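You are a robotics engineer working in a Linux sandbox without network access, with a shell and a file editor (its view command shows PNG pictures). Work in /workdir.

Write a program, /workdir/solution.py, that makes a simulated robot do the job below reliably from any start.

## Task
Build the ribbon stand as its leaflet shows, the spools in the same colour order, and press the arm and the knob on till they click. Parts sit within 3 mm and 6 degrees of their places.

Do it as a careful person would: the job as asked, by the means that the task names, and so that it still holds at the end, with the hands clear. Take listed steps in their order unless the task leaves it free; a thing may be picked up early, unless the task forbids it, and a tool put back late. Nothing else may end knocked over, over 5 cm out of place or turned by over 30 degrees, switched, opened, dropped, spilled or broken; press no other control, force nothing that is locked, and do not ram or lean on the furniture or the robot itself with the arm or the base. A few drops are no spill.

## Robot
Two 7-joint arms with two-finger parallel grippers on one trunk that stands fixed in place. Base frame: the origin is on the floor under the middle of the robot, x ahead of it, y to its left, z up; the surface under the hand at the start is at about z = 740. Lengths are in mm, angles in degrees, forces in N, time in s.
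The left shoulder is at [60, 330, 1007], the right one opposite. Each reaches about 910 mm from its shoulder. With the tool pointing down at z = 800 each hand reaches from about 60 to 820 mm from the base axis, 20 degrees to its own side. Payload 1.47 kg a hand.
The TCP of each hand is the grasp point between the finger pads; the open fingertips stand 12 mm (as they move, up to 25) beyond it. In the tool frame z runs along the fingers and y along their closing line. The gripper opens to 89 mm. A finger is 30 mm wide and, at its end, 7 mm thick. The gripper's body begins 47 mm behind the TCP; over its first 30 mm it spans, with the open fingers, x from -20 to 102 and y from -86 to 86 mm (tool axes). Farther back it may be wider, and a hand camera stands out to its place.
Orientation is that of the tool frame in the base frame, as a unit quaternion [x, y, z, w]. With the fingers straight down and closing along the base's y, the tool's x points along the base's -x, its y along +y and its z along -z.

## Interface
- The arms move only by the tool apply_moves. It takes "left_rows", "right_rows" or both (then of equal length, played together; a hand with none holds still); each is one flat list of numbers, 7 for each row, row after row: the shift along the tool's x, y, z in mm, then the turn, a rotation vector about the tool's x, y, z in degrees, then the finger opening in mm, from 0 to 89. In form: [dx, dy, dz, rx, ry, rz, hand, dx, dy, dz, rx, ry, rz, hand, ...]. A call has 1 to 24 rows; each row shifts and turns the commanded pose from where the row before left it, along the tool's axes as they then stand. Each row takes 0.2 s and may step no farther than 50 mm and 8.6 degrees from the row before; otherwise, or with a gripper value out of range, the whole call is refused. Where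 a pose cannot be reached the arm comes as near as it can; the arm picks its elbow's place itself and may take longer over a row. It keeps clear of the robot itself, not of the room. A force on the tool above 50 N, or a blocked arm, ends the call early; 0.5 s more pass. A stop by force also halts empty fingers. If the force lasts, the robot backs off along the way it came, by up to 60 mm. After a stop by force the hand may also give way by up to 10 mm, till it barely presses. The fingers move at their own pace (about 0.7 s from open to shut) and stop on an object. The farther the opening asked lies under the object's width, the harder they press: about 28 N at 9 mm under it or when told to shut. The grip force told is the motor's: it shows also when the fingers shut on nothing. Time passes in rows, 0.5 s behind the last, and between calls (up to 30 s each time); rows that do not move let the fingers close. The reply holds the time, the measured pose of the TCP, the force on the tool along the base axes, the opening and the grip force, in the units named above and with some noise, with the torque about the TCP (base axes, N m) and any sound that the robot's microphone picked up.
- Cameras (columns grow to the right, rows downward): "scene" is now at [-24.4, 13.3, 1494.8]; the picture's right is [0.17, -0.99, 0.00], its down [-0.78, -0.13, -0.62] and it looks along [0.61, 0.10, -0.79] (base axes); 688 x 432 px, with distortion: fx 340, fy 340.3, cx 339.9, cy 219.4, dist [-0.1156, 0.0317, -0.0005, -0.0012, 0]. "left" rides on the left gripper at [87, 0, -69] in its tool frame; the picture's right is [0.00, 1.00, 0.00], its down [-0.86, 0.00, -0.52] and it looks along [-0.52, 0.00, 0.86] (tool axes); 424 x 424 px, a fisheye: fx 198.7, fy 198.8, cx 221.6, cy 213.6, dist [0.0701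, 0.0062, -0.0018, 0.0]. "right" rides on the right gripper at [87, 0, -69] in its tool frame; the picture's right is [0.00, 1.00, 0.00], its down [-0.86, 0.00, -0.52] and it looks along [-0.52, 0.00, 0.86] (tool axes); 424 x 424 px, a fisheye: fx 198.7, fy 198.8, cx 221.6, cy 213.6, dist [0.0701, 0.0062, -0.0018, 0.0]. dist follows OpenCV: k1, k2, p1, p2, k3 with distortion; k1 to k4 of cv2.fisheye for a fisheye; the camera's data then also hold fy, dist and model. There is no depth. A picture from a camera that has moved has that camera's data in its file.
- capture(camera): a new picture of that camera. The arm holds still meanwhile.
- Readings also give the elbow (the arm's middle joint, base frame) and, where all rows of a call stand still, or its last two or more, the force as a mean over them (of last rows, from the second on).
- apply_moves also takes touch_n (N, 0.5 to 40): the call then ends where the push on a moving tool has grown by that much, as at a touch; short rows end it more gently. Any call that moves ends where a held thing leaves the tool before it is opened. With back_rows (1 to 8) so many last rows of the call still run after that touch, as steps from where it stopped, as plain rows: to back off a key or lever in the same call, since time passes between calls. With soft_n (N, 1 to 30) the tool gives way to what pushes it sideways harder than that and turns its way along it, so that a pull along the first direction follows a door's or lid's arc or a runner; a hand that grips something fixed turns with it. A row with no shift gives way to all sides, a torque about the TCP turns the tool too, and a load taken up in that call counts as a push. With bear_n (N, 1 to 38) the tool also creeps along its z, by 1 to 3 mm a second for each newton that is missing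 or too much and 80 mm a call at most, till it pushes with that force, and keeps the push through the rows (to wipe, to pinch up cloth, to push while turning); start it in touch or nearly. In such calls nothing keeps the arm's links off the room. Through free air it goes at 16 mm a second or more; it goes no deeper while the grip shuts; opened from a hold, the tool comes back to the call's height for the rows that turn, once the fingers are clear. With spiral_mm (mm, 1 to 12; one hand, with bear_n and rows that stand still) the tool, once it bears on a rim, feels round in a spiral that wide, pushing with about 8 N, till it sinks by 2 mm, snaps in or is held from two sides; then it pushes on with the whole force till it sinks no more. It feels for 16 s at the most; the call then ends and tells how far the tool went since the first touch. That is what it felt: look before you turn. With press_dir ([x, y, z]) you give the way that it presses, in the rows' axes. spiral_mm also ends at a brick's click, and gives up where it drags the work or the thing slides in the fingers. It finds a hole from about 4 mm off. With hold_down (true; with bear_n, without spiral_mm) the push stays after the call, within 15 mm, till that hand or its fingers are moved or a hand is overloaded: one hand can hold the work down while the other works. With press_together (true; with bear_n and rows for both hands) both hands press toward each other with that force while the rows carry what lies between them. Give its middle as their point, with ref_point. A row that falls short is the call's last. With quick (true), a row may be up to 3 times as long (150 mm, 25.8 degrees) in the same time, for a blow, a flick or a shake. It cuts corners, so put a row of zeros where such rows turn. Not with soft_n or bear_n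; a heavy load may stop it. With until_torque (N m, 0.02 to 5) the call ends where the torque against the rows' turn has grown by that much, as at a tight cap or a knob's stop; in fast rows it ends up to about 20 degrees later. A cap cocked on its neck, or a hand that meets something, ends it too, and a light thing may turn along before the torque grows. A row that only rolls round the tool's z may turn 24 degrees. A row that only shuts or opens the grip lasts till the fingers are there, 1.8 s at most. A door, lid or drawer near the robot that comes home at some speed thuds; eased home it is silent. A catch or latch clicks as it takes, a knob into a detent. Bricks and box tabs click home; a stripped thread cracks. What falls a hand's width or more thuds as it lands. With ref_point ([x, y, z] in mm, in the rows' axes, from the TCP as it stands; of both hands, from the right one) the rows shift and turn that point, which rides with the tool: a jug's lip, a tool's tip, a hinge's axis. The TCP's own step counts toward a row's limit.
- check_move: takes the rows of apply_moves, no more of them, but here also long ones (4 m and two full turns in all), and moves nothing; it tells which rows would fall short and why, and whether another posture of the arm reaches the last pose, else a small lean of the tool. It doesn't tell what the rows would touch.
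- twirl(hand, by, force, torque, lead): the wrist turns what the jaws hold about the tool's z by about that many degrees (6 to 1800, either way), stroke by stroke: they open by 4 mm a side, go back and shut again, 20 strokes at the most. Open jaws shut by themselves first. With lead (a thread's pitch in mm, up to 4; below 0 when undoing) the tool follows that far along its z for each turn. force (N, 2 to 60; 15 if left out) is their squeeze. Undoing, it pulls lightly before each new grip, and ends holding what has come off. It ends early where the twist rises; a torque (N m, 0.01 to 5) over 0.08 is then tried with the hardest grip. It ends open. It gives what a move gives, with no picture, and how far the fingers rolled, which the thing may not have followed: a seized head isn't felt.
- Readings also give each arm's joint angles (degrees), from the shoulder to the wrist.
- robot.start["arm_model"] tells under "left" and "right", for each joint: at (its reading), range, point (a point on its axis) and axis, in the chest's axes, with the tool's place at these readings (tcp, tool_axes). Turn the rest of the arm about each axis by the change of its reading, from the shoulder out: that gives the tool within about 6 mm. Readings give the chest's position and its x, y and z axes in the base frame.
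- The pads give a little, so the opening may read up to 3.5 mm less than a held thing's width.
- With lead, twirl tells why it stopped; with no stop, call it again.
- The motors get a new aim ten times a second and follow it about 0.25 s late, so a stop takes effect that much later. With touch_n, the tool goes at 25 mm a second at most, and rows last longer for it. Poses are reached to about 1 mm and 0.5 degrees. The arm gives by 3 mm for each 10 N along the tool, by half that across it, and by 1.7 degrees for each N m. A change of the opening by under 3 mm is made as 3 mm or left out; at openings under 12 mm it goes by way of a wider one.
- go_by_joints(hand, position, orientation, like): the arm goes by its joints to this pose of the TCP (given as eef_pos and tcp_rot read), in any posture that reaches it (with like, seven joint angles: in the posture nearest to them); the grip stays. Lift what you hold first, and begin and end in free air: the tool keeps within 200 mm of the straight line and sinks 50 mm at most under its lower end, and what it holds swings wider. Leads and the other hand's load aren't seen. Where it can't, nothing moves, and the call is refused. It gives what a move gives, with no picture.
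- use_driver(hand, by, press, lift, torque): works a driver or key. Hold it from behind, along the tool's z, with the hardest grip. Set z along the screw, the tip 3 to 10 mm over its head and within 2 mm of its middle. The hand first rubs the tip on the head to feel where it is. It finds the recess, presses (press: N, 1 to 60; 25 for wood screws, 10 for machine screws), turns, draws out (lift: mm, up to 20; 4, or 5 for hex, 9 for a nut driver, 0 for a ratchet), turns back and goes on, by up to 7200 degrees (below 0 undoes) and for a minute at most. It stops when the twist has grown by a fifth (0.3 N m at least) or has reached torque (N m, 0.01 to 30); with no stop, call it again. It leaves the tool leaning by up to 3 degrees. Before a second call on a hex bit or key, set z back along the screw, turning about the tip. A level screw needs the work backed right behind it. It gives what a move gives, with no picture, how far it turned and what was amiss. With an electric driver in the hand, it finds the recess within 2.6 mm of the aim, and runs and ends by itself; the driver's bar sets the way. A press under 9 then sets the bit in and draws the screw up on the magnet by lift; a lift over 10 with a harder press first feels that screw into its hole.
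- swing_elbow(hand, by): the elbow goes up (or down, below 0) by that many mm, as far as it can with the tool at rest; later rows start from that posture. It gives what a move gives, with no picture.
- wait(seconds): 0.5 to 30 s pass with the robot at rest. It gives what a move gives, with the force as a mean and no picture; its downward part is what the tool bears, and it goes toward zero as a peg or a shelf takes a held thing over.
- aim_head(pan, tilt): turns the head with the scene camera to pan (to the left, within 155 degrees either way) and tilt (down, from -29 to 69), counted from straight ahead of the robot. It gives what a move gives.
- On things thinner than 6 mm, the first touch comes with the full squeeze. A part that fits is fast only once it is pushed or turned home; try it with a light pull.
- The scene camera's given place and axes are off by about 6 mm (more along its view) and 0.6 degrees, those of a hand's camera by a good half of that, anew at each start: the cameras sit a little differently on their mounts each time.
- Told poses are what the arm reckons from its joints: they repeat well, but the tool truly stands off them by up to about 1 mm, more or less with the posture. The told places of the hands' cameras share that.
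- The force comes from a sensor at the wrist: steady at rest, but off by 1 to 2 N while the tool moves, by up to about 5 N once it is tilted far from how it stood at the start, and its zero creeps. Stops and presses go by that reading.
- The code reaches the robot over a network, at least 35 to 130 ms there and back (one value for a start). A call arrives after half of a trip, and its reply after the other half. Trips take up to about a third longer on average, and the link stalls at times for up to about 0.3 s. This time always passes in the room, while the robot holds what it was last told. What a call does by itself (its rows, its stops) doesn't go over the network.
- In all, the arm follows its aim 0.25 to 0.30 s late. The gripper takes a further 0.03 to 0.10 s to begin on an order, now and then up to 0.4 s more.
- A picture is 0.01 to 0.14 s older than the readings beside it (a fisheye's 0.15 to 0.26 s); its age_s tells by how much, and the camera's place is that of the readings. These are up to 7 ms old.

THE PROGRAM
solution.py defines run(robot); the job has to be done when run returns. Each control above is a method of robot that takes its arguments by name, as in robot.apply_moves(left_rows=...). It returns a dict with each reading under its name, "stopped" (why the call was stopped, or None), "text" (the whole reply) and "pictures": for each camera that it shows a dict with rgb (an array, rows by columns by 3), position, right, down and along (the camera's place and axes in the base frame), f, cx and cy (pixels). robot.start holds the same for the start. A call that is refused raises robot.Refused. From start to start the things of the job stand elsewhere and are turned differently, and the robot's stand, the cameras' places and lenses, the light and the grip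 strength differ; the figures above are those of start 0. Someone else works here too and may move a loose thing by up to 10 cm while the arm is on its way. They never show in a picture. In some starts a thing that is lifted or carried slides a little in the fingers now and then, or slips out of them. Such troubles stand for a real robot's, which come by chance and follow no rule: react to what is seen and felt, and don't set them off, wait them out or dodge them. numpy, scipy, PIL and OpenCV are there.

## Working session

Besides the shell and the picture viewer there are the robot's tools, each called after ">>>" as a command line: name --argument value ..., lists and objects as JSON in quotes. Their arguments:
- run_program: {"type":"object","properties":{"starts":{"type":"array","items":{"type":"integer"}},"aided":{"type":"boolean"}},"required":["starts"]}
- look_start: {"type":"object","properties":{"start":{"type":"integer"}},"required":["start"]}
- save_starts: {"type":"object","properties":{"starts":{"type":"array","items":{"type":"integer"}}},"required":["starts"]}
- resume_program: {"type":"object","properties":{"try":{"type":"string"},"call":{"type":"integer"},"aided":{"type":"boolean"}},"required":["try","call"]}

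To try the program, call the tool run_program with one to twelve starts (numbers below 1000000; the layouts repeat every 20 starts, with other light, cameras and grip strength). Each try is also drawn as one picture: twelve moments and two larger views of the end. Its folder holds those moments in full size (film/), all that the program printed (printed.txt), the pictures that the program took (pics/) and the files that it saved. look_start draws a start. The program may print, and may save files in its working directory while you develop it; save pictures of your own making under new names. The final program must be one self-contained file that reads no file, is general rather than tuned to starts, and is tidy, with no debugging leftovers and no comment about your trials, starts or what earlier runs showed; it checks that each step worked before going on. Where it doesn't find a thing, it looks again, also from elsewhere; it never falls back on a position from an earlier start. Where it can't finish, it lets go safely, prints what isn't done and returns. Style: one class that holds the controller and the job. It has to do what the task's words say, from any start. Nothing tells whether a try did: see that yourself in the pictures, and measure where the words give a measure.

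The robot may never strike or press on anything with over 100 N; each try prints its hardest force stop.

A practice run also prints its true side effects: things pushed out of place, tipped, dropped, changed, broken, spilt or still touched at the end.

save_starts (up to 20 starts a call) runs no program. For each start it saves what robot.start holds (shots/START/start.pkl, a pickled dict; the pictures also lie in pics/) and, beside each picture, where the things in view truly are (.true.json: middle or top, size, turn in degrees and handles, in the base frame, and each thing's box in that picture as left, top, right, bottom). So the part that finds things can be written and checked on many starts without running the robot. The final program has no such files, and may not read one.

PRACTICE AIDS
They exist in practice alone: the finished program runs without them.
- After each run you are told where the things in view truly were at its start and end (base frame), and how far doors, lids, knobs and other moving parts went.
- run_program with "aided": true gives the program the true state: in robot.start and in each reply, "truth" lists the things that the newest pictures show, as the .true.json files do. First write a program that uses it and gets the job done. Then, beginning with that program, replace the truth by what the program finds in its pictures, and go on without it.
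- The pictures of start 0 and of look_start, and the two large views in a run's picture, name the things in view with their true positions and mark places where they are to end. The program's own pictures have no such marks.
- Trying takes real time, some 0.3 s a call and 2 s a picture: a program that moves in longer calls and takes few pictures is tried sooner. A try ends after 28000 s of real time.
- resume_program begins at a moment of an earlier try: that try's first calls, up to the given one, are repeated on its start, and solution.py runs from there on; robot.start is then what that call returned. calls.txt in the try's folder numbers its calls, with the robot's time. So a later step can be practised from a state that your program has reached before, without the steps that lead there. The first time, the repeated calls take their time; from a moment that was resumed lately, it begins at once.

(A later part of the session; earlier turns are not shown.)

```bash
cd /workdir && cat dev/src/a_geometry.py
```

```text
"""Builds the ribbon stand: upright, arm, five spools in the leaflet's order, knob.

The left hand looks, carries and fits; the right hand backs the upright against
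the pushes. Parts are found by fitting edge models to the left hand's pictures.
Lengths are in mm, angles in degrees, forces in N; poses are 4x4 matrices.
"""
from contextlib import contextmanager, suppress
from functools import lru_cache
from itertools import product
from types import SimpleNamespace as Record

import cv2
import numpy as np
from numpy.linalg import inv, norm
from scipy import ndimage
from scipy.optimize import linear_sum_assignment
from scipy.spatial import ConvexHull
from scipy.spatial.transform import Rotation

UP = np.array([0.0, 0.0, 1.0])
GAMMA = 2.2


def unit(v):
    v = np.asarray(v, float)
    return v / (norm(v, axis=-1, keepdims=True) + 1e-12)


def wrap(angle):
    return (angle + 180.0) % 360.0 - 180.0


def bearing(v):
    return np.degrees(np.arctan2(v[1], v[0]))


def between(a, b):
    """The angle between two directions."""
    return np.degrees(np.arccos(np.clip(unit(a) @ unit(b), -1, 1)))


def pose(rotation=np.eye(3), position=(0, 0, 0)):
    result = np.eye(4)
    result[:3, :3] = rotation
    result[:3, 3] = position
    return result


def shift(x, y, z):
    return pose(position=(x, y, z))


def turn(x, y, z):
    """A turn by a rotation vector."""
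    return pose(cv2.Rodrigues(np.radians([float(x), float(y), float(z)]))[0])


def turn_of(frame):
    return Rotation.from_matrix(frame[:3, :3]).as_rotvec(degrees=True)


def apply(frame, points):
    return np.asarray(points, float) @ frame[:3, :3].T + frame[:3, 3]


def apply_each(frames, points):
    frames = np.asarray(frames)
    return points @ frames[:, :3, :3].transpose(0, 2, 1) + frames[:, None, :3, 3]


def apart(a, b):
    """The distance and the angle between two poses."""
    return norm(b[:3, 3] - a[:3, 3]), norm(turn_of(inv(a) @ b))


def blend(a, b, share):
    """The pose that lies a share of the way from one to another."""
    return shift(*(share * (b - a)[:3, 3])) @ a @ turn(*(share * turn_of(inv(a) @ b)))


def tool_pose(point, heading, tilt, at=(0, 0, 0)):
    """The tool with its own point `at` on `point` and its closing line level.

    The camera's side faces `heading`; a positive tilt raises the camera.
    """
    (a, c), (b, s) = np.cos(np.radians([heading, tilt])), np.sin(np.radians([heading, tilt]))
    rotation = np.array([[a * c, b, a * s], [b * c, -a, b * s], [s, 0, -c]])
    return pose(rotation, np.asarray(point, float) - rotation @ np.asarray(at, float))


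def tool_angles(tool):
    """Heading and tilt of a tool pose."""
    heading = bearing(tool[:3, 1]) + 90
    ahead = turn(0, 0, heading)[:3, 0]
    return wrap(heading), np.degrees(np.arctan2(tool[:3, 2] @ ahead, -tool[2, 2]))


def improve(misses, x, weight, spreads):
    """One robust least-squares step for unknowns that are expected within 1 of zero."""
    miss = misses(x)
    slope = np.column_stack([(misses(x + 0.01 * axis) - miss) / 0.01 for axis in np.eye(len(x))])
    step = np.zeros(len(x))
    for spread in spreads:
        trust = weight / (1 + ((miss + slope @ step) / spread) ** 2) ** 1.5
        step = -np.linalg.solve(slope.T @ (trust[:, None] * slope) + np.eye(len(x)), slope.T @ (trust * miss) + x)
    return x + step


def ring(radius, z, count=48):
    angles = np.linspace(0, 2 * np.pi, count, endpoint=False)
    return np.column_stack([radius * np.cos(angles), radius * np.sin(angles), np.full(count, float(z))])


def lathe(*profile):
    """Corners of a round body, from (radius, z) pairs."""
    return np.vstack([ring(radius, z) for radius, z in profile])


def lattice(xs, ys, zs):
    return np.stack(np.meshgrid(xs, ys, zs, indexing="ij"), -1).reshape(-1, 3).astype(float)


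def rectangle(x0, x1, y0, y1, z):
    return np.array([[x0, y0, z], [x1, y0, z], [x1, y1, z], [x0, y1, z]], float)


def skin(bodies, spacing):
    """Points about a spacing apart over the faces of convex bodies, corners first."""
    weights = lattice(range(13), range(13), [0]) / 12
    weights[:, 2] = 1 - weights.sum(1)
    faces = [(weights[weights[:, 2] >= 0] @ body[ConvexHull(body).simplices]).reshape(-1, 3) for body in bodies]
    points = np.vstack([np.empty((0, 3)), *bodies, *faces])
    return points[np.unique((points / spacing).round(), axis=0, return_index=True)[1]]


def model(bodies, outlines=(), spacing=2.5):
    """Edge samples of convex bodies and of (polygon, normal) outlines on their faces."""
    edges, solids = [], []
    for corners in bodies:
        hull = ConvexHull(corners)
        normals = hull.equations[:, :3]
        solids.append(np.unique(hull.equations.round(5), axis=0))
        for face, neighbours in enumerate(hull.neighbors):
            for k, other in enumerate(neighbours):
                cosine = normals[face] @ normals[other]
                if face < other and cosine < 0.99999:
                    a, b = corners[np.delete(hull.simplices[face], k)]
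                    edges.append((a, b, normals[face], normals[other], cosine < 0.5))
    for polygon, normal in outlines:
        edges += [(a, b, normal, normal, True) for a, b in zip(polygon, np.roll(polygon, 1, 0))]
    rows = []
    for a, b, first, second, sharp in edges:
        count = max(1, round(norm(b - a) / spacing))
        rows += [np.r_[a + (b - a) * (k + 0.5) / count, (b - a) / count, first, second, sharp] for k in range(count)]
    rows = np.array(rows)
    return Record(points=rows[:, :3], steps=rows[:, 3:6], first=rows[:, 6:9], second=rows[:, 9:12],
                  sharp=rows[:, 12] > 0, solids=solids, bodies=bodies, outlines=outlines,
                  skin=skin(bodies, 18), middle=(rows[:, :3].min(0) + rows[:, :3].max(0)) / 2)


def joined(*placed):
    """One model from (model, pose) pairs."""
    return model([apply(frame, body) for part, frame in placed for body in part.bodies],
                 [(apply(frame, polygon), frame[:3, :3] @ normal)
                  for part, frame in placed for polygon, normal in part.outlines])


def behind(solids, eye, points):
    """Which points the convex solids hide from the eye."""
    hidden = np.zeros(len(points), bool)
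    for planes in solids:
        start = planes[:, :3] @ eye + planes[:, 3] + 0.25
        rate = (points - eye) @ planes[:, :3].T + 1e-12
        crossing = -start / rate
        entry = np.where(rate < 0, crossing, 0).max(1)
        hidden |= np.maximum(entry, 0) < np.minimum(np.where(rate > 0, crossing, 1).min(1), 1)
    return hidden


def fingertip(opening):
    """How far the fingertips stand beyond the TCP."""
    return np.sqrt(55.0 ** 2 - (opening / 2 - 9.0) ** 2) - 30.0


def finger_bodies(opening):
    """Corners of both pads and their links, in the tool frame."""
    tip, half = fingertip(opening), opening / 2
    pad = np.vstack([lattice((-15, 15), (half, half + 7.5), [tip]),
                     lattice((-15, 15), (half, half + 10), [tip - 40]),
                     lattice((-9, 9), [half + 22], [tip - 48])])
    link = np.vstack([lattice((-13, 13), (half + 3, half + 27), [tip - 42]),
                      lattice((-19, 19), (half + 3, half + 42), [tip - 68]),
                      lattice((-19, 19), (14, 56), [-85])])
    return [body * [1, side, 1] for body in (pad, link) for side in (1, -1)]


def hand_bodies(opening):
    """Corners of the fingers, the gripper's body, the box on it, the camera and the last link, in the tool frame."""
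    return [*finger_bodies(opening),
            np.vstack([lattice((-20, 20), (-54, 54), [-47]), lattice((-38, 38), (-50, 50), (-115, -150))]),
            lattice((-56, -32), (-21, 21), (-76, -116)),
            np.vstack([lattice((68, 104), (-22, 22), (-58, -100)), lattice((38, 80), (-22, 22), [-150])]),
            lathe((46, -150), (46, -285))[::6]]


@lru_cache(None)
def hand_skin(opening):
    bodies = hand_bodies(opening)
    return np.vstack([skin(bodies[:2], 14), skin(bodies[2:4], 22), skin(bodies[4:], 32)])


WRIST = 72 * unit(lattice((-1, 0, 1), (-1, 0, 1), (-1, 0)))

# The plinth's x runs from the socket to the far end. The other parts share the
# axes of the finished stand: z along the arm, x up; their seats lie on that axis.
HUES = {"red": 25, "yellow": 79, "green": 138, "blue": 242, "purple": 305}
HUE_LIMITS = (-15, 52, 110, 205, 272, 340)
SPOOL = model([lathe((28, 0), (28, 20))],
              [(ring(radius, z), side * UP) for radius in (7.6, 15.9) for z, side in ((0, -1), (20, 1))])
PARTS = ("plinth", "upright", *HUES, "arm", "knob")
MODELS = {
    "plinth": model([np.vstack([lathe((6, 0), (6, 28))[::3] + corner for corner in rectangle(-89, 89, -39, 39, 0)])],
                    [(rectangle(-76.5, -53.5, -22.5, 22.5, 28), UP)], spacing=3.5),
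    "upright": model([np.vstack([lathe((22, -22), (22, 0)), lattice([-88], (-22, 22), (-22, 0))])],
                     [(ring(6.3, 0), UP)]),
    "arm": model([lathe((5, -16), (6, -15), (6, 0)), lathe((10, 0), (10, 5)),
                  lathe((6, 5), (6, 110)), lathe((4, 110), (4, 119.2), (3.3, 120))]),
    "knob": model([lathe((13, 0), (13, 11), (12, 17), (6, 19.3), (1, 20))], [(ring(4.8, 0), -UP)]),
    "rest": model([lattice((-50, 50), (-20, 20), (0, 4))]
                  + [lattice((x - 4, x + 4), (y - 3, y + 3), (4, 21)) for x in (-42, 42) for y in (-10, 10)]),
    **{colour: SPOOL for colour in HUES},
}
UPRIGHT_ON_PLINTH = pose([[0, 0, 1], [0, -1, 0], [1, 0, 0]], (-54, 0, 96))
LEANING = shift(-78, 0, -11) @ turn(0, -2, 0) @ shift(78, 0, 11)
ARM_ON_REST = pose([[0, 0, 1], [0, -1, 0], [1, 0, 0]], (-58, 0, 20))
SOCKET, TENON, COLLAR, SHOULDER, TIP, KNOB = 20.0, 16.0, 5.0, 110.0, 120.0, 20.0
FIRST_SPOOL, SPOOL_PITCH, SPOOL_SAG = 5.5, 20.5, 1.5
ARM_WITH_REST = joined((MODELS["arm"], np.eye(4)), (MODELS["rest"], inv(ARM_ON_REST)))

# The ways in which a loose part can lie on the table, the usual one first.
ON_SIDE = pose(ARM_ON_REST[:3, :3])
LYING = {
    "plinth": [np.eye(4)],
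    "upright": [shift(33, 0, 22), shift(11, 0, 88) @ ON_SIDE, shift(33, -11, 22) @ turn(90, 0, 0)],
    "arm": [ARM_ON_REST, shift(-52, 0, 10.2) @ turn(0, 2.2, 0) @ ON_SIDE],
    "knob": [np.eye(4), shift(-9, 0, 13) @ ON_SIDE, shift(0, 0, 20) @ turn(180, 0, 0)],
    **{colour: [np.eye(4), shift(-10, 0, 28) @ ON_SIDE, shift(-6, 0, 16) @ turn(0, 35, 0)] for colour in HUES},
}
LEVEL = 0.99
# Points at which a part shows its colour, with its range of hue, least saturation and highest log brightness.
PATCHES = {
    "plinth": (lattice(range(-35, 85, 15), (-25, 0, 25), [22]), (0, 360), 0.0, -0.05),
    "upright": (lattice(range(-58, -15, 8), (-10, 0, 10), [-8]), (30, 95), 0.1, 0.5),
    "arm": (lattice([0], [0], range(10, 105, 5)), (30, 95), 0.1, 0.5),
    "knob": (np.vstack([ring(3, 10, 6), ring(7, 10, 12)]), (-20, 85), 0.1, -0.3),
    **{colour: (ring(22, 17, 24), HUE_LIMITS[k:k + 2], 0.1, 0.5) for k, colour in enumerate(HUES)},
}
GRIP_POINTS = {"plinth": (-85.75, 0, 23), "upright": (-36, 0, -11), "arm": (0, 0, 56), "knob": (0, 0, 9),
               **{colour: (0, 0, 10) for colour in HUES}}
ON_TABLE, TUMBLED = (5, 5, 0.1, 0.1, 0.1, 5), (5, 5, 6, 15, 15, 5)

# The leaflet's frame lies on its foot line under the "from above" panel, x toward its back.
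LEAFLET_LEAN, LEAFLET_LEFT, LEAFLET_TOP = 27.0, 338.0, 268.0
PANEL_ON_LEAFLET = turn(0, LEAFLET_LEAN, 0) @ pose([[0, 0, -1], [-1, 0, 0], [0, 1, 0]], (0, 0, 48))
STRIPES = -27.8 + 14.8 * np.arange(5)
PANEL = model([], [(rectangle(-68, 68, -33, 33, 0), UP), (rectangle(-35, 39, -20, 20, 0), UP)])

# The map of heights: its corner, cell size and cell count, and the gaps that it tells apart.
MAP_CORNER, MAP_CELL, MAP_SIZE = np.array([60.0, -630.0]), 3.0, (320, 480)
GAPS = (3, 6, 12, 18, 30)
CLUTTER_HEIGHT, CHAIR_HEIGHT = 66.0, 185.0

SIDES = {"left": 1, "right": -1}
LOOKOUTS = [tool_pose(point, 0, 25) for point in ((440, 370, 1030), (440, 170, 1030), (420, 0, 1030))]
HOMES = {"left": LOOKOUTS[0], "right": tool_pose((380, -400, 1050), 100, 0)}
HOVER, BRACE_OPENING = 70.0, 18.0
EASY = 4.5
BLOCKED, GRIP_PUSH, FIRM_PUSH = 8.0, 12.0, 43.0
FEED_LIMITS = {"upright": 13.0, "knob": 4.0}
TRIALS = [(0, 0), (0, 0), (-1.5, 0), (1.5, 0), (0, 1.5), (0, -1.5), (-3, 0), (3, 0)]
ATTEMPTS = 16
```

```bash
cd /workdir && cat dev/src/b_motion.py
```

```text
class RibbonStand:
    """The controller and the job. A step that goes wrong raises RuntimeError."""

    def __init__(self, robot):
        self.robot = robot
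        self.state = robot.start
        self.hand = "left"
        self.opening = {hand: 89.0 for hand in SIDES}
        self.aim = {hand: self.tool(hand) for hand in SIDES}
        self.shoulder = {hand: np.add(robot.start["chest position"], robot.start["arm_model"][hand]["point"][0])
                         for hand in SIDES}
        self.told_mount = {hand: inv(self.tool(hand)) @ self.camera_pose(robot.start["pictures"][hand])
                           for hand in SIDES}
        self.mount = dict(self.told_mount)
        self.table = 740.0
        self.cells = lattice(*(MAP_CORNER[k] + MAP_CELL * np.arange(MAP_SIZE[k]) for k in (0, 1)), [self.table])
        self.surroundings = np.full(MAP_SIZE, CHAIR_HEIGHT, np.float32)
        self.bare = np.zeros(MAP_SIZE, bool)
        self.leaflet = None
        self.parts = {}
        self.order = []
        self.steps = []
        self.done = []
        self.held = None
        self.holder = "left"
        self.in_hand = None
        self.held_width = 0.0
        self.picked_at = None
        self.allowance = 0.0
        self.braced = False
        self.clicked = False

    # ------------------------------------------------------------------ moving

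    @contextmanager
    def using(self, hand):
        """Makes a hand the one that moves and looks."""
        before, self.hand = self.hand, hand
        try:
            yield
        finally:
            self.hand = before

    def tool(self, hand=None):
        hand = hand or self.hand
        return pose(Rotation.from_quat(self.state[f"{hand}_tcp_rot"]).as_matrix(), self.state[f"{hand}_eef_pos"])

    def width(self):
        return self.state[f"{self.hand}_width"]

    def joints(self):
        return self.state[f"{self.hand}_joint angles"]

    def force(self):
        return np.array(self.state.get(f"{self.hand}_mean force", self.state[f"{self.hand}_ft_force"]))

    def rows(self, hand, path):
        steps = inv([self.aim[hand], *path[:-1]]) @ np.array(path)
        return [float(value) for step in steps for value in (*step[:3, 3], *turn_of(step), self.opening[hand])]

    def take_in(self, reply, halted=()):
        """Adopts a reply's readings; the aims of halted hands are where these now stand."""
        self.state = reply
        self.aim.update({hand: self.tool(hand) for hand in halted})
        self.clicked |= "snap" in str(reply.get("heard"))
        if self.held and reply[f"{self.holder}_width"] < 0.7 * self.held_width:
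            name, self.held = self.held, None
            del self.parts[name]
            raise RuntimeError(f"the {name} slipped out of the fingers")

    def play(self, paths, **options):
        """Moves the hands through their lists of poses; tells whether they got to the end."""
        for first in range(0, max(map(len, paths.values())), 24):
            pieces = {hand: path[first:first + 24] for hand, path in paths.items()}
            reply = self.robot.apply_moves(**{f"{hand}_rows": self.rows(hand, piece) for hand, piece in pieces.items()},
                                           **options)
            self.aim.update({hand: piece[-1] for hand, piece in pieces.items()})
            self.take_in(reply, paths if reply["stopped"] else ())
            if reply["stopped"]:
                return False
        return True

    def pause(self):
        self.take_in(self.robot.wait(seconds=0.5))

    def grip(self, opening):
        if opening != self.opening[self.hand]:
            self.opening[self.hand] = opening
            self.play({self.hand: [self.aim[self.hand]]})

    def slide(self, goal, step=20.0, **options):
        """Moves the hand in a straight line; tells whether nothing stopped it."""
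        start = self.aim[self.hand]
        distance, angle = apart(start, goal)
        count = int(max(distance / step, angle / 6)) + 1
        return self.play({self.hand: [blend(start, goal, (k + 1) / count) for k in range(count)]}, **options)

    def approach(self, goal, touch):
        """Moves the held part to a tool pose unless it touches; a mere jolt in the fingers does not count."""
        return any(self.slide(goal, touch_n=touch) for _ in range(2))

    def advance(self, way, **options):
        return self.slide(shift(*way) @ self.aim[self.hand], **options)

    def settle(self, goal):
        """Brings the hand in free air exactly onto a nearby pose, and corrects its reckoned aim by the readings."""
        at_rest = self.force()
        for _ in range(4):
            if not self.slide(goal, step=12.0) or norm(self.force() - at_rest) > BLOCKED:
                raise RuntimeError(f"the {self.hand} hand met something")
            distance, angle = apart(self.tool(), goal)
            self.aim[self.hand] = blend(goal, self.tool(), 1.0 if distance > 1.6 or angle > 0.7 else 0.3)
            if distance < 0.8 and angle < 0.3:
                break

    def travel(self, goal):
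        """Moves the hand to a pose by the best way that keeps clear of all known things."""
        path = next(filter(self.reachable, self.routes(goal)[:10]), None)
        if path is None:
            raise RuntimeError(f"the {self.hand} hand found no way to {goal[:3, 3].round()}")
        for piece in np.array_split(path, len(path) // 8 + 1):
            self.raise_elbow()
            if not self.play({self.hand: piece}):
                raise RuntimeError(f"the {self.hand} hand met something on its way")
        distance, angle = apart(self.tool(), goal)
        if distance > 12 or angle > 5:
            raise RuntimeError(f"the {self.hand} hand fell short of {goal[:3, 3].round()}")
        self.settle(goal)

    def raise_elbow(self):
        """Swings an elbow that has sunk to the side back up, away from the furniture."""
        if abs(np.prod(np.sin(np.radians(self.joints()[1:3])))) > 0.5:
            self.take_in(self.robot.swing_elbow(hand=self.hand, by=150.0), [self.hand])

    def reachable(self, path):
        picks = np.unique(np.linspace(0, len(path) - 1, 24).round().astype(int))
        reply = self.robot.check_move(**{f"{self.hand}_rows": self.rows(self.hand, np.array(path)[picks])})
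        return not any("would fall short" in key for key in reply)

    def unfold(self):
        """Brings the arm by its joints into its plainest posture, high above the table."""
        home = tool_pose((480, 330 * SIDES[self.hand], 1130), 0, 0)
        self.advance((home[:3, 3] - self.tool()[:3, 3]) * [0.3, 0.3, 1])
        with suppress(self.robot.Refused):
            self.take_in(self.robot.go_by_joints(
                hand=self.hand, position=home[:3, 3].tolist(), like=[0, 0, 0, 110, 0, 90, 0],
                orientation=Rotation.from_matrix(home[:3, :3]).as_quat().tolist()), [self.hand])

    def go_home(self):
        """Lifts the hand and takes it to its place of rest above the table."""
        self.advance(UP * max(0.0, self.table + 170 - self.tool()[2, 3]), touch_n=12.0)
        try:
            self.travel(HOMES[self.hand])
        except RuntimeError:
            self.unfold()

    # ------------------------------------------------------------------ planning

    @staticmethod
    def cell_of(points):
        index = ((np.asarray(points)[..., :2] - MAP_CORNER) / MAP_CELL + 0.5).astype(np.int32)
        return np.clip(index[..., 0], 0, MAP_SIZE[0] - 1), np.clip(index[..., 1], 0, MAP_SIZE[1] - 1)

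    @staticmethod
    def widen(image, radius):
        size = 2 * round(radius / MAP_CELL) + 1
        return cv2.dilate(image.astype(np.float32), cv2.getStructuringElement(cv2.MORPH_ELLIPSE, (size, size)))

    def footprint(self, points):
        corners = cv2.convexHull(np.column_stack(self.cell_of(points)[::-1]))
        return cv2.fillConvexPoly(np.zeros(MAP_SIZE, np.uint8), corners, 1) > 0

    def obstacles(self, *ignore):
        """Maps of the heights over the table that the hand must clear, widened by each of the gaps."""
        heights = self.surroundings.copy()
        bodies = [apply(frame, body) for name, frame in self.parts.items() if name not in (*ignore, self.held)
                  for body in MODELS[name].bodies]
        if self.hand == "left" and self.braced:
            bodies += [apply(self.tool("right"), body) for body in hand_bodies(self.opening["right"])]
        for body in bodies:
            heights = np.maximum(heights, self.footprint(body) * (body[:, 2].max() - self.table))
        heights[heights <= 0] = -99
        return np.stack([self.widen(heights, gap) for gap in (0, *GAPS)], -1)

    def strain(self, tools):
        """How awkward tool poses are for the arm with its elbow up, and where its wrist then is."""
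        def angle(a, b, about):
            return np.abs(np.degrees(np.arctan2((np.cross(a, b) * about).sum(1), (a * b).sum(1))))

        x, z = tools[:, :3, 0], tools[:, :3, 2]
        flange = tools[:, :3, 3] - 247 * z - self.shoulder[self.hand]
        offset = unit(flange * [1, 1, 0])
        for _ in range(8):
            wrist = flange - 76 * offset
            span, out = norm(wrist, axis=1), unit(wrist * [1, 1, 0])
            fold = np.arccos(np.clip((span ** 2 + 351 ** 2 - 298 ** 2) / (2 * span * 351), -1, 1))
            pitch = (np.arcsin(wrist[:, 2] / span) - fold - np.radians(12.75))[:, None]
            forearm = out * np.cos(pitch) + UP * np.sin(pitch)
            hinge = unit(np.cross(forearm, z))
            offset = unit(offset + np.cross(z, hinge))
        loads = np.maximum(0, [(span - 560) / 80, (250 - norm(wrist[:, :2], axis=1)) / 100,
                               (angle(np.cross(UP, out), hinge, forearm) - 70) / 65,
                               (45 - angle(forearm, z, hinge)) / 27, (angle(x, offset, z) - 115) / 55])
        return (loads ** 2).sum(0) + 100 * (loads > 1).any(0), wrist + self.shoulder[self.hand]

    def hand_points(self):
        """Points all over the hand and what it holds, in the tool frame."""
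        points = hand_skin(round(self.width()))
        return np.vstack([points, apply(self.in_hand, MODELS[self.held].skin)]) if self.held else points

    def gap(self, points, maps):
        """For each set of points, its least distance from the obstacles; below 0 where it hits one."""
        height = points[..., 2] - self.table
        over = height[..., None] - maps[self.cell_of(points)]
        return np.where(height.min(-1) < 0.5, -1, np.maximum(over, (-1, 0.5, *GAPS[:-1])).min((-1, -2)).clip(max=30))

    def rate(self, tools, points, maps):
        """The strain of tool poses and the gaps that they leave."""
        strain, wrists = self.strain(np.asarray(tools))
        return strain, np.minimum(self.gap(apply_each(tools, points), maps), self.gap(wrists[:, None] + WRIST, maps))

    def cost(self, tools, points, maps):
        """Below 100 for tool poses that can be taken; the lower, the easier and roomier."""
        strain, gap = self.rate(tools, points, maps)
        return strain + np.where(gap > 0, 8 / (np.abs(gap) + 1), 100)

    def courses(self, first, last):
        """Lists of stops (x, y, z, heading, tilt): straight, over the top, and low with the tilt left to the end."""
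        yield np.array([first, last])
        easy = self.shoulder[self.hand][:2] * [1, 0.7] + [400, 0]
        for rise, pull, lean in product((0, 40, 90, 150, 220), (0, 0.4, 0.8), (1, 0)):
            stops = np.array([first, first, last, last])
            stops[1:3, 2] = max(first[2], last[2]) + rise
            stops[1:3, :2] += pull * (easy - stops[1:3, :2])
            stops[1:3, 4] *= lean
            yield stops
        for rise, back, share in product((0, 20) if self.held else (), (20, 70, 120, 180), (0, 0.2, 0.4)):
            stops = np.array([first, first, last, last])
            stops[1:3, 2] = first[2] + rise
            stops[2, :2] -= back * np.sign(last[4]) * turn(0, 0, last[3])[:2, 0]
            stops[1:3, 4] = first[4] + share * (last[4] - first[4])
            yield stops

    def hazard(self, path, maps):
        """How badly the held part would fall along a path: from high up, on edge and rolling, or onto other things."""
        middles = path[:, :3] @ self.in_hand @ [*MODELS[self.held].middle, 1]
        tipped = norm(np.cross(path[1:, 2, :3], path[0, 2, :3]), axis=1)
        sideways = np.abs((np.diff(middles, axis=0) * path[1:, :3, 1]).sum(1))
        falls = (middles[1:, 2] - self.table) / 100 * (0.3 + tipped * (1 + sideways / 8))
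        return 0.15 * falls.sum() + 0.1 * (maps[self.cell_of(middles)][:, -2] > 0).sum()

    def routes(self, goal):
        """Clear ways from the hand's pose to a goal, the best first."""
        start, points, maps = self.aim[self.hand], self.hand_points(), self.obstacles()
        first, last = (np.r_[tool[:3, 3], tool_angles(tool)] for tool in (start, goal))
        spin, stride = wrap(last[3] - first[3]), 20 if self.held else 30
        found = []
        for winding in (spin, spin - np.copysign(360, spin)):
            last[3] = first[3] + winding
            for stops in self.courses(first, last):
                pace = np.cumsum([0, *norm(np.diff(stops, axis=0) / [stride, stride, stride, 6.5, 6.5], axis=1)])
                marks = np.linspace(0, pace[-1], int(pace[-1]) + 2)
                states = np.column_stack([np.interp(marks, pace, column) for column in stops.T])
                path = np.array([start, *(tool_pose(s[:3], s[3], s[4]) for s in states), goal])
                if not self.unwound(path):
                    continue
                strain, gap = self.rate(path, points, maps)
                wanted = np.minimum(18, np.minimum(gap[0] + 4 * marks, gap[-1] + 4 * marks[::-1]))
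                tight, leaving = np.maximum(wanted - gap[1:-1], 0).max(), np.cumprod(strain >= 100).sum()
                if (gap[2:-1] > 0).all() and (strain[min(leaving, 12):] < 100).all():
                    if len(stops) == 2 and pace[-1] < 8 and not tight and strain.max() < strain[[0, -1]].max() + 0.2:
                        return [path]
                    found.append((pace[-1] / 25 + strain[leaving:].max(initial=0) + tight / 3
                                  + (self.hazard(path, maps) if self.held else 0), path))
        return [path for _, path in sorted(found, key=lambda entry: entry[0])]

    def unwound(self, path):
        """Whether a path keeps the hand's roll away from the last joint's stops."""
        out = path[:, :3, 3] - self.shoulder[self.hand]
        roll = np.degrees(np.unwrap(np.arctan2(path[:, 1, 1], path[:, 0, 1]) - np.arctan2(out[:, 1], out[:, 0]))) + 90
        roll += 360 * round((self.joints()[6] * SIDES[self.hand] - roll[0]) / 360)
        return abs(roll[-1]) < 180
```

```bash
cd /workdir && cat dev/src/c_vision.py
```

```text
    # ------------------------------------------------------------------ pictures

    @staticmethod
    def camera_pose(picture):
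        axes = np.column_stack([picture["right"], picture["down"], picture["along"]])
        return pose(Rotation.from_matrix(axes).as_matrix(), picture["position"])

    def make_view(self, picture):
        rgb = np.asarray(picture["rgb"], np.float32)
        fingers = [ConvexHull(body).equations - [0, 0, 0, 0.2] for body in finger_bodies(self.width() + 0.5)]
        smooth, light = (cv2.GaussianBlur(image, (0, 0), 0.6) for image in (rgb, rgb ** GAMMA))
        return Record(rgb=rgb, smooth=smooth, light=light, lens=picture, fingers=fingers, hand=self.hand,
                      tool=self.camera_pose(picture) @ inv(self.told_mount[self.hand]),
                      held=self.held, in_hand=self.in_hand)

    def look(self, place=None):
        """A picture by the hand at rest, from a tool pose if one is given."""
        if place is not None:
            self.travel(place)
        self.pause()
        return self.make_view(self.robot.capture(camera=self.hand)["pictures"][self.hand])

    def camera(self, view):
        return view.tool @ self.mount[view.hand]

    @staticmethod
    def pixels(lens, points):
        """Fisheye projection of points given in the camera's frame."""
        radius = np.hypot(points[..., 0], points[..., 1]) + 1e-9
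        angle = np.arctan2(radius, points[..., 2])
        scale = angle * np.polyval([*np.asarray(lens["dist"])[::-1], 1], np.minimum(angle, 1.5) ** 2) / radius
        return np.stack([lens["f"] * scale * points[..., 0] + lens["cx"],
                         lens["fy"] * scale * points[..., 1] + lens["cy"]], -1)

    def project(self, view, points):
        return self.pixels(view.lens, apply(inv(self.camera(view)), points))

    @staticmethod
    def sample(image, pixels):
        flat = pixels.reshape(-1, 2).astype(np.float32)
        rows = np.resize(flat, (len(flat) // 1024 + 1, 1024, 2))
        values = cv2.remap(image, rows, None, cv2.INTER_LINEAR, borderMode=cv2.BORDER_REPLICATE)
        return values.reshape(-1, 3)[:len(flat)].reshape(*pixels.shape[:-1], 3)

    def in_sight(self, view, points, blockers=()):
        """Which points show in the picture past the hand and the (solids, pose) blockers."""
        camera = self.camera(view)
        rays = unit(apply(inv(camera), points))
        seen = (rays[:, 2] > 0.55) & (rays[:, 1] < 0.6 * rays[:, 2])
        pixels = self.pixels(view.lens, rays)
        seen &= (pixels > 2).all(1) & (pixels < np.array(view.rgb.shape[1::-1]) - 3).all(1)
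        for solids, frame in [(view.fingers, view.tool), *blockers]:
            local = inv(frame)
            seen[seen] = ~behind(solids, apply(local, camera[:3, 3]), apply(local, points[seen]))
        return seen

    def colours(self, view, points):
        """Colours at those of the points that are in sight."""
        return self.sample(view.smooth, self.project(view, points[self.in_sight(view, points)]))

    def table_white(self, view, centre, radii):
        """The colour of the bare table around a place."""
        colours = self.colours(view, np.vstack([ring(r, self.table) for r in radii]) + [centre[0], centre[1], 0])
        if len(colours) < 8:
            return np.full(3, 170.0)
        return np.median(colours[colours.min(1) >= np.percentile(colours.min(1), 55)], 0) + 1

    @staticmethod
    def tint(colours, white):
        """Hue, saturation and log brightness of colours, relative to a white."""
        red, green, blue = np.moveaxis(np.log(colours / white + 0.05), -1, 0)
        a, b = red - green, (red + green) / 2 - blue
        return np.degrees(np.arctan2(b, a)), np.hypot(a, b), (red + green + blue) / 3

    # ------------------------------------------------------------------ edge fitting

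    def match_edges(self, view, shape, frame, reach, blockers):
        """For the visible edge samples of a shape, the picture's edges within `reach` pixels."""
        eye = apply(inv(frame), self.camera(view)[:3, 3])
        rays = unit(eye - shape.points)
        first, second = (rays * shape.first).sum(1), (rays * shape.second).sum(1)
        index = np.flatnonzero((first * second < 0) | (shape.sharp & (np.minimum(first, second) > 0.2)))
        index = index[self.in_sight(view, apply(frame, shape.points[index]), [(shape.solids, frame), *blockers])]
        points = shape.points[index]
        pixels = self.project(view, apply(frame, points))
        along = self.project(view, apply(frame, points + shape.steps[index])) - pixels
        length = np.minimum(norm(along, axis=1), 4.0)
        along = unit(along)
        across = along[:, ::-1] * [1, -1]
        offsets = np.arange(-reach - 2, reach + 2.01, 0.5)
        line = pixels[:, None] + offsets[:, None] * across[:, None]
        light = sum(self.sample(view.light, line + k * along[:, None]) for k in (-1, 0, 1)) / 3
        shade = light ** (1 / GAMMA)
        slope, true_slope = (norm(change + 1.5 * (change - change.mean(2, keepdims=True)), axis=2)
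                             for change in (2 * np.gradient(profile, axis=1) for profile in (shade, light)))
        peak = (slope >= np.roll(slope, 1, 1)) & (slope > np.roll(slope, -1, 1)) & (np.abs(offsets) <= reach)
        contrast = slope / (shade.mean(2) + 40)
        strength = peak * contrast ** 2 / (contrast ** 2 + 0.085 ** 2)
        rows = np.arange(len(index))
        best = (strength * contrast ** 0.25 * np.exp(-0.8 * (offsets / reach) ** 2)).argmax(1)
        top = best + np.argmax([true_slope[rows, best + k] for k in range(-2, 3)], 0) - 2
        before, middle, after = (true_slope[rows, top + k] for k in (-1, 0, 1))
        bend = np.minimum(before - 2 * middle + after, -1e-3)
        distance = offsets[top] + np.clip(0.25 * (before - after) / bend, -0.3, 0.3)
        return Record(points=points, targets=pixels + distance[:, None] * across, across=across,
                      distance=distance, length=length, strength=strength[rows, best])

    def fit(self, views, shape, guess, slack, reaches=(6, 4, 3, 2, 2), pivot=None, in_hand=False, blockers=()):
        """Fits a shape's pose to the pictures; gives the pose and the share of its edges that show.

        `slack` is how far the guess may be off: three shifts and three turns about
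        the pivot, in the base's axes or, for a held part, the tool's.
        """
        centre = apply(guess, shape.points.mean(0)) if pivot is None else np.asarray(pivot, float)
        slack = np.asarray(slack, float)

        def placed(x):
            return shift(*(centre + x[:3] * slack[:3])) @ turn(*(x[3:] * slack[3:])) @ shift(*-centre) @ guess

        def in_room(view, x):
            return view.tool @ placed(x) if in_hand else placed(x)

        def matched(x, reach):
            return [self.match_edges(view, shape, in_room(view, x), reach, [*blockers] + (
                [(MODELS[view.held].solids, view.tool @ view.in_hand)] if view.held and not in_hand else []))
                for view in views]

        def misses(x):
            return np.concatenate([((self.project(view, apply(in_room(view, x), m.points)) - m.targets)
                                    * m.across).sum(1) for view, m in zip(views, matches)])

        x = np.zeros(6)
        for reach in reaches:
            matches = matched(x, reach)
            weight = np.concatenate([m.length * m.strength for m in matches])
            if weight.sum() < 10:
                return guess, 0.0
            x = improve(misses, x, 0.3 * weight, reach / np.array([1, 2, 3, 4, 4]))
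        matches = matched(x, 2)
        shown = sum((m.length * m.strength * np.exp(-0.5 * m.distance ** 2)).sum() for m in matches)
        return placed(x), shown / (sum(m.length.sum() for m in matches) + 5)

    def edge_map(self, view, xs, ys, z):
        """Edges of the picture laid on a level plane, as their doubled direction."""
        points = lattice(xs, ys, [z])
        pixels = self.project(view, points).reshape(len(xs), len(ys), 2)
        image = cv2.GaussianBlur(np.log(self.sample(view.smooth, pixels) + 30), (0, 0), 0.7)
        image += 1.5 * (image - image.mean(2, keepdims=True))
        dx, dy = np.gradient(image, axis=(0, 1))
        doubled = ((dx + 1j * dy) ** 2).sum(2) / ((dx ** 2 + dy ** 2).sum(2) + 0.07 ** 2)
        seen = self.in_sight(view, points) & (self.leaflet_height(points) <= 0)
        return (doubled * seen.reshape(doubled.shape)).astype(np.complex64)

    def sweep(self, view, shape, lying, centre, radius, headings):
        """The poses on the table at which a shape's top view best fits the picture, each with its score."""
        points, steps = apply(lying, shape.points), shape.steps @ lying[:3, :3].T
        rays = unit(apply(inv(lying), [0, 0, 2000]) - shape.points)
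        first, second = (rays * shape.first).sum(1), (rays * shape.second).sum(1)
        use = (first * second < 0) | (shape.sharp & (np.minimum(first, second) > 0.2))
        use &= ~behind(shape.solids, apply(inv(lying), [0, 0, 2000]), shape.points)
        run = np.cumsum(norm(steps[:, :2], axis=1) * use)
        index = np.searchsorted(run, (np.arange(70) + 0.5) / 70 * run[-1])
        spots = points[index, 0] + 1j * points[index, 1]
        normals = -np.exp(2j * np.arctan2(steps[index, 1], steps[index, 0]))
        levels = 4 * np.round(points[index, 2] / 4 + 0.01)
        cell, size = 2.0, int(radius) + 1
        border = int(np.abs(spots).max() / cell) + 2
        span = (np.arange(size + 2 * border) - border - (size - 1) / 2) * cell
        maps = {z: self.edge_map(view, centre[0] + span, centre[1] + span, self.table + z) for z in set(levels)}
        scores = np.zeros((len(headings), size, size), np.float32)
        for score, heading in zip(scores, headings):
            spin = np.exp(1j * np.radians(heading))
            for spot, normal, z in zip(spots * spin / cell, normals * spin ** 2, levels):
                i, j = border + round(spot.real), border + round(spot.imag)
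                score += (maps[z][i:i + size, j:j + size] * np.complex64(normal.conjugate())).real / len(spots)
        peaks = np.argwhere((scores == ndimage.maximum_filter(scores, (7, 7, 7), mode="wrap")) & (scores > 0.15))
        peaks = sorted(peaks, key=lambda peak: -scores[tuple(peak)])[:40]
        return [(scores[k, i, j], shift(centre[0] + span[border + i], centre[1] + span[border + j], self.table)
                 @ turn(0, 0, headings[k]) @ lying) for k, i, j in peaks]
```

```bash
cd /workdir && cat dev/src/d_finding.py
```

```text
    # ------------------------------------------------------------------ finding things

    def leaflet_height(self, points):
        """How high the leaflets stand over the table at these places; below 0 beside them."""
        if self.leaflet is None:
            return np.full(len(points), -1.0)
        x, y, _ = apply(inv(self.leaflet), points).T
        x = x + np.clip(-0.1 * (y + 60), 0, 30)
        return np.where(y < LEAFLET_LEFT, np.minimum(x / np.tan(np.radians(LEAFLET_LEAN)), LEAFLET_TOP), -1.0)

    def calibrate(self, views, names):
        """Refines the camera's place on the hand from parts seen in several attitudes."""
        starts = [shift(0, 0, -self.table) @ self.parts[name] for name in names]
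        slack = np.r_[4, 4, 4, 0.4, 0.4, 0.4, 0.2, np.full(3 * len(names), 10.0)]
        table = self.table

        def adopt(x):
            x = x * slack
            self.mount[self.hand] = self.told_mount[self.hand] @ shift(*x[:3]) @ turn(*x[3:6])
            self.table = table + x[6]
            for name, start, (dx, dy, spin) in zip(names, starts, x[7:].reshape(-1, 3)):
                self.parts[name] = shift(dx, dy, self.table) @ start @ turn(0, 0, spin * (name not in HUES))

        def misses(x):
            adopt(x)
            return np.concatenate([((self.project(view, apply(self.parts[name], m.points)) - m.targets)
                                    * m.across).sum(1) for view, name, m in matches])

        matches = []
        for view, name in product(views, names):
            frame, support = self.fit([view], MODELS[name], self.parts[name], [6, 6, 5, 0.3, 0.3, 2], (9, 6, 4, 3, 2))
            if support > 0.6:
                matches.append((view, name, self.match_edges(view, MODELS[name], frame, 2, [])))
        x = np.zeros(len(slack))
        for _ in range(3):
            x = improve(misses, x, 0.05 * np.concatenate([m.length * m.strength for *_, m in matches]), (8, 2, 1, 0.6))
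        adopt(x)

    def read_leaflet(self, views):
        """Finds the leaflet by its "from above" panel and reads the spools' order off it."""
        places = lattice(np.arange(450, 950, 5), np.arange(-250, 300, 3), [self.table])
        stripes = apply(PANEL_ON_LEAFLET, lattice(STRIPES, (-10, 0, 10), [0]))
        border = apply(PANEL_ON_LEAFLET, lattice((-50, -15, 20, 55), (-26, 26), [0]))
        paper = apply(PANEL_ON_LEAFLET, np.vstack([lattice((-76, 76), (-20, 20), [0]), lattice((25, 55), [42], [0])]))

        def reading(view, feet):
            def at(points):
                return self.sample(view.smooth, self.project(view, feet[:, None] + points))

            white = np.median(at(paper), 1, keepdims=True) + 1
            hue, saturation, _ = self.tint(at(stripes).reshape(-1, 5, 3, 3).mean(2), white)
            match = np.exp(-(wrap(hue[..., None] - list(HUES.values())) / 40) ** 2)
            dark = (self.tint(at(border), white)[2] < -0.5).mean(1) * self.in_sight(view, feet + stripes[7])
            return match * (np.minimum(saturation / 0.2, 1) * dark[:, None])[..., None]

        foot = places[sum(reading(view, places).max(1).prod(1) for view in views).argmax()]
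        match = sum(reading(view, foot[None])[0] for view in views)
        slots, colours = linear_sum_assignment(-match)
        panel, support = self.fit(views, PANEL, shift(*foot) @ PANEL_ON_LEAFLET, (8, 8, 0.1, 0.1, 0.1, 4))
        if support < 0.4 or match[slots, colours].min() < 0.25:
            raise RuntimeError("the leaflet cannot be read")
        self.leaflet = panel @ inv(PANEL_ON_LEAFLET)
        self.order = [list(HUES)[k] for k in colours]

    def likeness(self, name, views, frame):
        """The share of a part's patch that shows the part's colour."""
        patch, (low, high), palest, brightest = PATCHES[name]
        patch = apply(frame, patch)
        verdicts = []
        for view in views:
            hue, saturation, light = self.tint(self.colours(view, patch),
                                               self.table_white(view, patch.mean(0), (36, 50, 70, 100)))
            verdicts += [*(((hue - low) % 360 < high - low) & (saturation > palest) & (light < brightest))]
        return sum(verdicts) / (len(verdicts) + 2)

    def middle(self, name, frame=None):
        return apply(self.parts[name] if frame is None else frame, MODELS[name].middle)

    def taken(self, name, frame):
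        """Whether another known part is where this one would be."""
        point = self.middle(name, frame)
        return any((planes @ inv(place) @ [*point, 1]).max() < 5 for other, place in self.parts.items()
                   if other != name and (name, other) != ("arm", "rest") for planes in MODELS[other].solids)

    def shape(self, name, frame):
        """The model of a part together with what goes with it: its rest, or all that is built."""
        if name == "arm" and self.on_rest(frame):
            return ARM_WITH_REST
        return self.assembly(self.done) if name in self.done else MODELS[name]

    def guesses(self, name, views, ways, centre=None, radius=260):
        """Rough poses of a part that lies in one of these ways; without a centre, all across the table."""
        found = []
        for lying, view in product(ways, views):
            around = (self.leaflet[0, 3] - 140, view.tool[1, 3]) if centre is None else centre
            headings = [0] if name in (*HUES, "knob") and abs(lying[2, 2]) > LEVEL else range(0, 360, 5)
            shape = self.shape(name, shift(0, 0, self.table) @ lying)
            found += [(score * (self.likeness(name, views, frame) - 0.4), frame)
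                      for score, frame in self.sweep(view, shape, lying, around, radius, headings)
                      if not self.taken(name, frame)]
        return [frame for score, frame in sorted(found, key=lambda entry: -entry[0])[:8 * len(views)] if score > 0]

    def best_fit(self, name, views, guesses, slacks=(ON_TABLE,), least=0.4):
        """The pose near the guesses that the pictures bear out best, or None; a later slack must do clearly better."""
        best = None
        for (k, slack), guess in product(enumerate(slacks), guesses):
            frame, support = self.fit(views, self.shape(name, guess), guess, slack,
                                      blockers=self.blockers(self.done if name in self.done else []))
            support = support * min(1, 0.3 + self.likeness(name, views, frame)) - 0.06 * k
            if support > least:
                best, least = frame, support
        return best

    def on_rest(self, arm):
        rest = arm @ inv(ARM_ON_REST)
        return abs(rest[2, 3] - self.table) < 3 and rest[2, 2] > LEVEL

    def turn_over(self, name):
        """Records that a part faces the other way."""
        self.parts[name] = self.parts[name] @ shift(0, 0, 2 * MODELS[name].middle[2]) @ turn(180, 0, 0)

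    def note(self, name, frame):
        """Records where a part is; an arm that lies on its rest also tells where that is."""
        if frame is None:
            raise RuntimeError(f"the {name} is not in sight")
        self.parts[name] = frame
        if name in HUES and frame[2, 2] < 0:
            self.turn_over(name)
        if name == "arm" and self.on_rest(frame):
            self.parts["rest"] = frame @ inv(ARM_ON_REST)

    def map_table(self, views):
        """Maps the bare table, and the heights of the leaflets, the clutter and the chair at the corner."""
        bare = np.zeros(MAP_SIZE, bool)
        leaflets = self.leaflet_height(self.cells).reshape(MAP_SIZE)
        for view in views:
            image = self.sample(view.smooth, self.project(view, self.cells)).reshape(*MAP_SIZE, 3)
            hue, saturation, light = self.tint(image, self.table_white(view, self.middle("upright"), (70, 110, 150)))
            plain = np.hypot(*np.gradient(cv2.GaussianBlur(light, (0, 0), 0.8))) < 0.055
            plain &= (light > -1.0) & ((saturation < 0.2) | (np.abs(wrap(hue - 235)) < 40) & (saturation < 0.5))
            bare |= plain & self.in_sight(view, self.cells).reshape(MAP_SIZE) & (leaflets <= 0)
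        x, y = self.cells[:, :2].T.reshape(2, *MAP_SIZE)
        near = x < self.leaflet[0, 3]
        labels = ndimage.label(ndimage.binary_opening(bare & near, iterations=2))[0]
        known = self.widen(sum(self.footprint(apply(frame, np.vstack(MODELS[name].bodies)))
                               for name, frame in self.parts.items()), 18) > 0
        top = self.footprint(self.cells[labels.ravel() == 1 + np.bincount(labels[known], minlength=2)[1:].argmax()])
        front = np.median(np.where(top, x, np.inf).min(0)[top.any(0)]) - 3
        left = np.median(np.where(top, y, -np.inf).max(1)[top.any(1)]) + 3
        top = (x > front + 9) & (y < left - 9) & (y > y[top].min()) & (self.widen(leaflets, 9) <= 0)
        clutter = ndimage.binary_opening(top & near & ~bare & ~known, iterations=3)
        chair = (x < front - 55) & (y > left - 120)
        self.bare = top & ~clutter & near
        self.surroundings = np.maximum.reduce(
            [leaflets, CLUTTER_HEIGHT * clutter, CHAIR_HEIGHT * chair]).astype(np.float32)

    def vantage(self, point, heading, tilt, distance):
        """An easy tool pose near this attitude from which the camera sees a point past what the hand holds."""
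        options = list(product(range(-60, 61, 15), (-10, 0, 10), (0, 40, 90)))
        sight = unit([0, -0.45 if self.held else -0.1, 1])
        tools = [tool_pose(point, heading + a, tilt + b, apply(self.mount[self.hand], sight * (distance + c)))
                 for a, b, c in options]
        costs = self.cost(tools, self.hand_points(), self.obstacles())
        return tools[np.argmin(costs + (np.abs(options) / [60, 30, 150]).sum(1))]

    @staticmethod
    def lookouts(again):
        """Tool poses that overlook the table, different and more of them when it is done again."""
        places = LOOKOUTS + [tool_pose((400, y, 1030), -60, 10) for y in (100, 330) if again]
        return [shift(60 * (again % 3), -40 * (again % 2), 15 * (again % 4)) @ place for place in places]

    def close_views(self, point):
        """Pictures of a place in three quite different attitudes."""
        return [self.look(self.vantage(point, heading * SIDES[self.hand], tilt, 210))
                for heading, tilt in ((80, 35), (60, -5), (-100, 45))]

    def survey(self, again):
        """Reads the leaflet, finds the parts, calibrates the camera and maps the table."""
        with self.using("right"):
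            self.travel(HOMES["right"])
        self.parts, self.mount = {}, dict(self.told_mount)
        views = [self.look(place) for place in self.lookouts(again)]
        self.read_leaflet(views[:3])
        for name in PARTS:
            self.note(name, self.best_fit(name, views, self.guesses(name, views, LYING[name][:1])))
        self.map_table(views)
        views += self.close_views(np.mean([self.middle(name) for name in ("upright", *HUES)], 0))
        self.calibrate(views, ["plinth", "upright", *HUES])
        for name in ("arm", "knob"):
            self.note(name, self.best_fit(name, views, [self.parts[name]], least=0.3))
        self.read_leaflet(views[:3])
        self.map_table(views)

    def recover(self, name, views):
        """Looks for a part that has fallen or been moved: on the table, on other things or leaning on them."""
        flat = LYING[name][name == "arm"]
        ways, slacks = [*LYING[name], shift(0, 0, 20) @ flat, shift(0, 0, 28) @ flat], (ON_TABLE, TUMBLED)
        rough = self.best_fit(name, views, self.guesses(name, views, ways), slacks, 0.3)
        searches = [] if rough is None else [([rough], self.middle(name, rough), 30)]
        if self.done:
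            searches.append(([], self.middle("plinth"), 120))
        for guesses, centre, radius in searches:
            views = self.close_views(centre)
            frame = self.best_fit(name, views, guesses + self.guesses(name, views, ways, centre, radius), slacks)
            if frame is not None:
                self.note(name, frame)
                return

    def find_hole(self, name):
        """Looks which side of the loose upright or knob has the hole."""
        hole = model([], MODELS[name].outlines)
        outward = self.parts[name][:3, :3] @ hole.first[0]
        if outward @ (self.shoulder["left"] + 900 * UP - self.middle(name)) < 0:
            self.turn_over(name)
            outward = -outward
        heading, tilt = (0, 25) if outward[2] > 0.7 else (bearing(-outward), 65)
        view = self.look(self.vantage(self.parts[name][:3, 3], heading, tilt, 160))
        self.relocate(name, view)
        if self.fit([view], hole, self.parts[name], (1, 1, 1, 0.1, 0.1, 0.1), (3, 2, 2))[1] < 0.35:
            self.turn_over(name)
```

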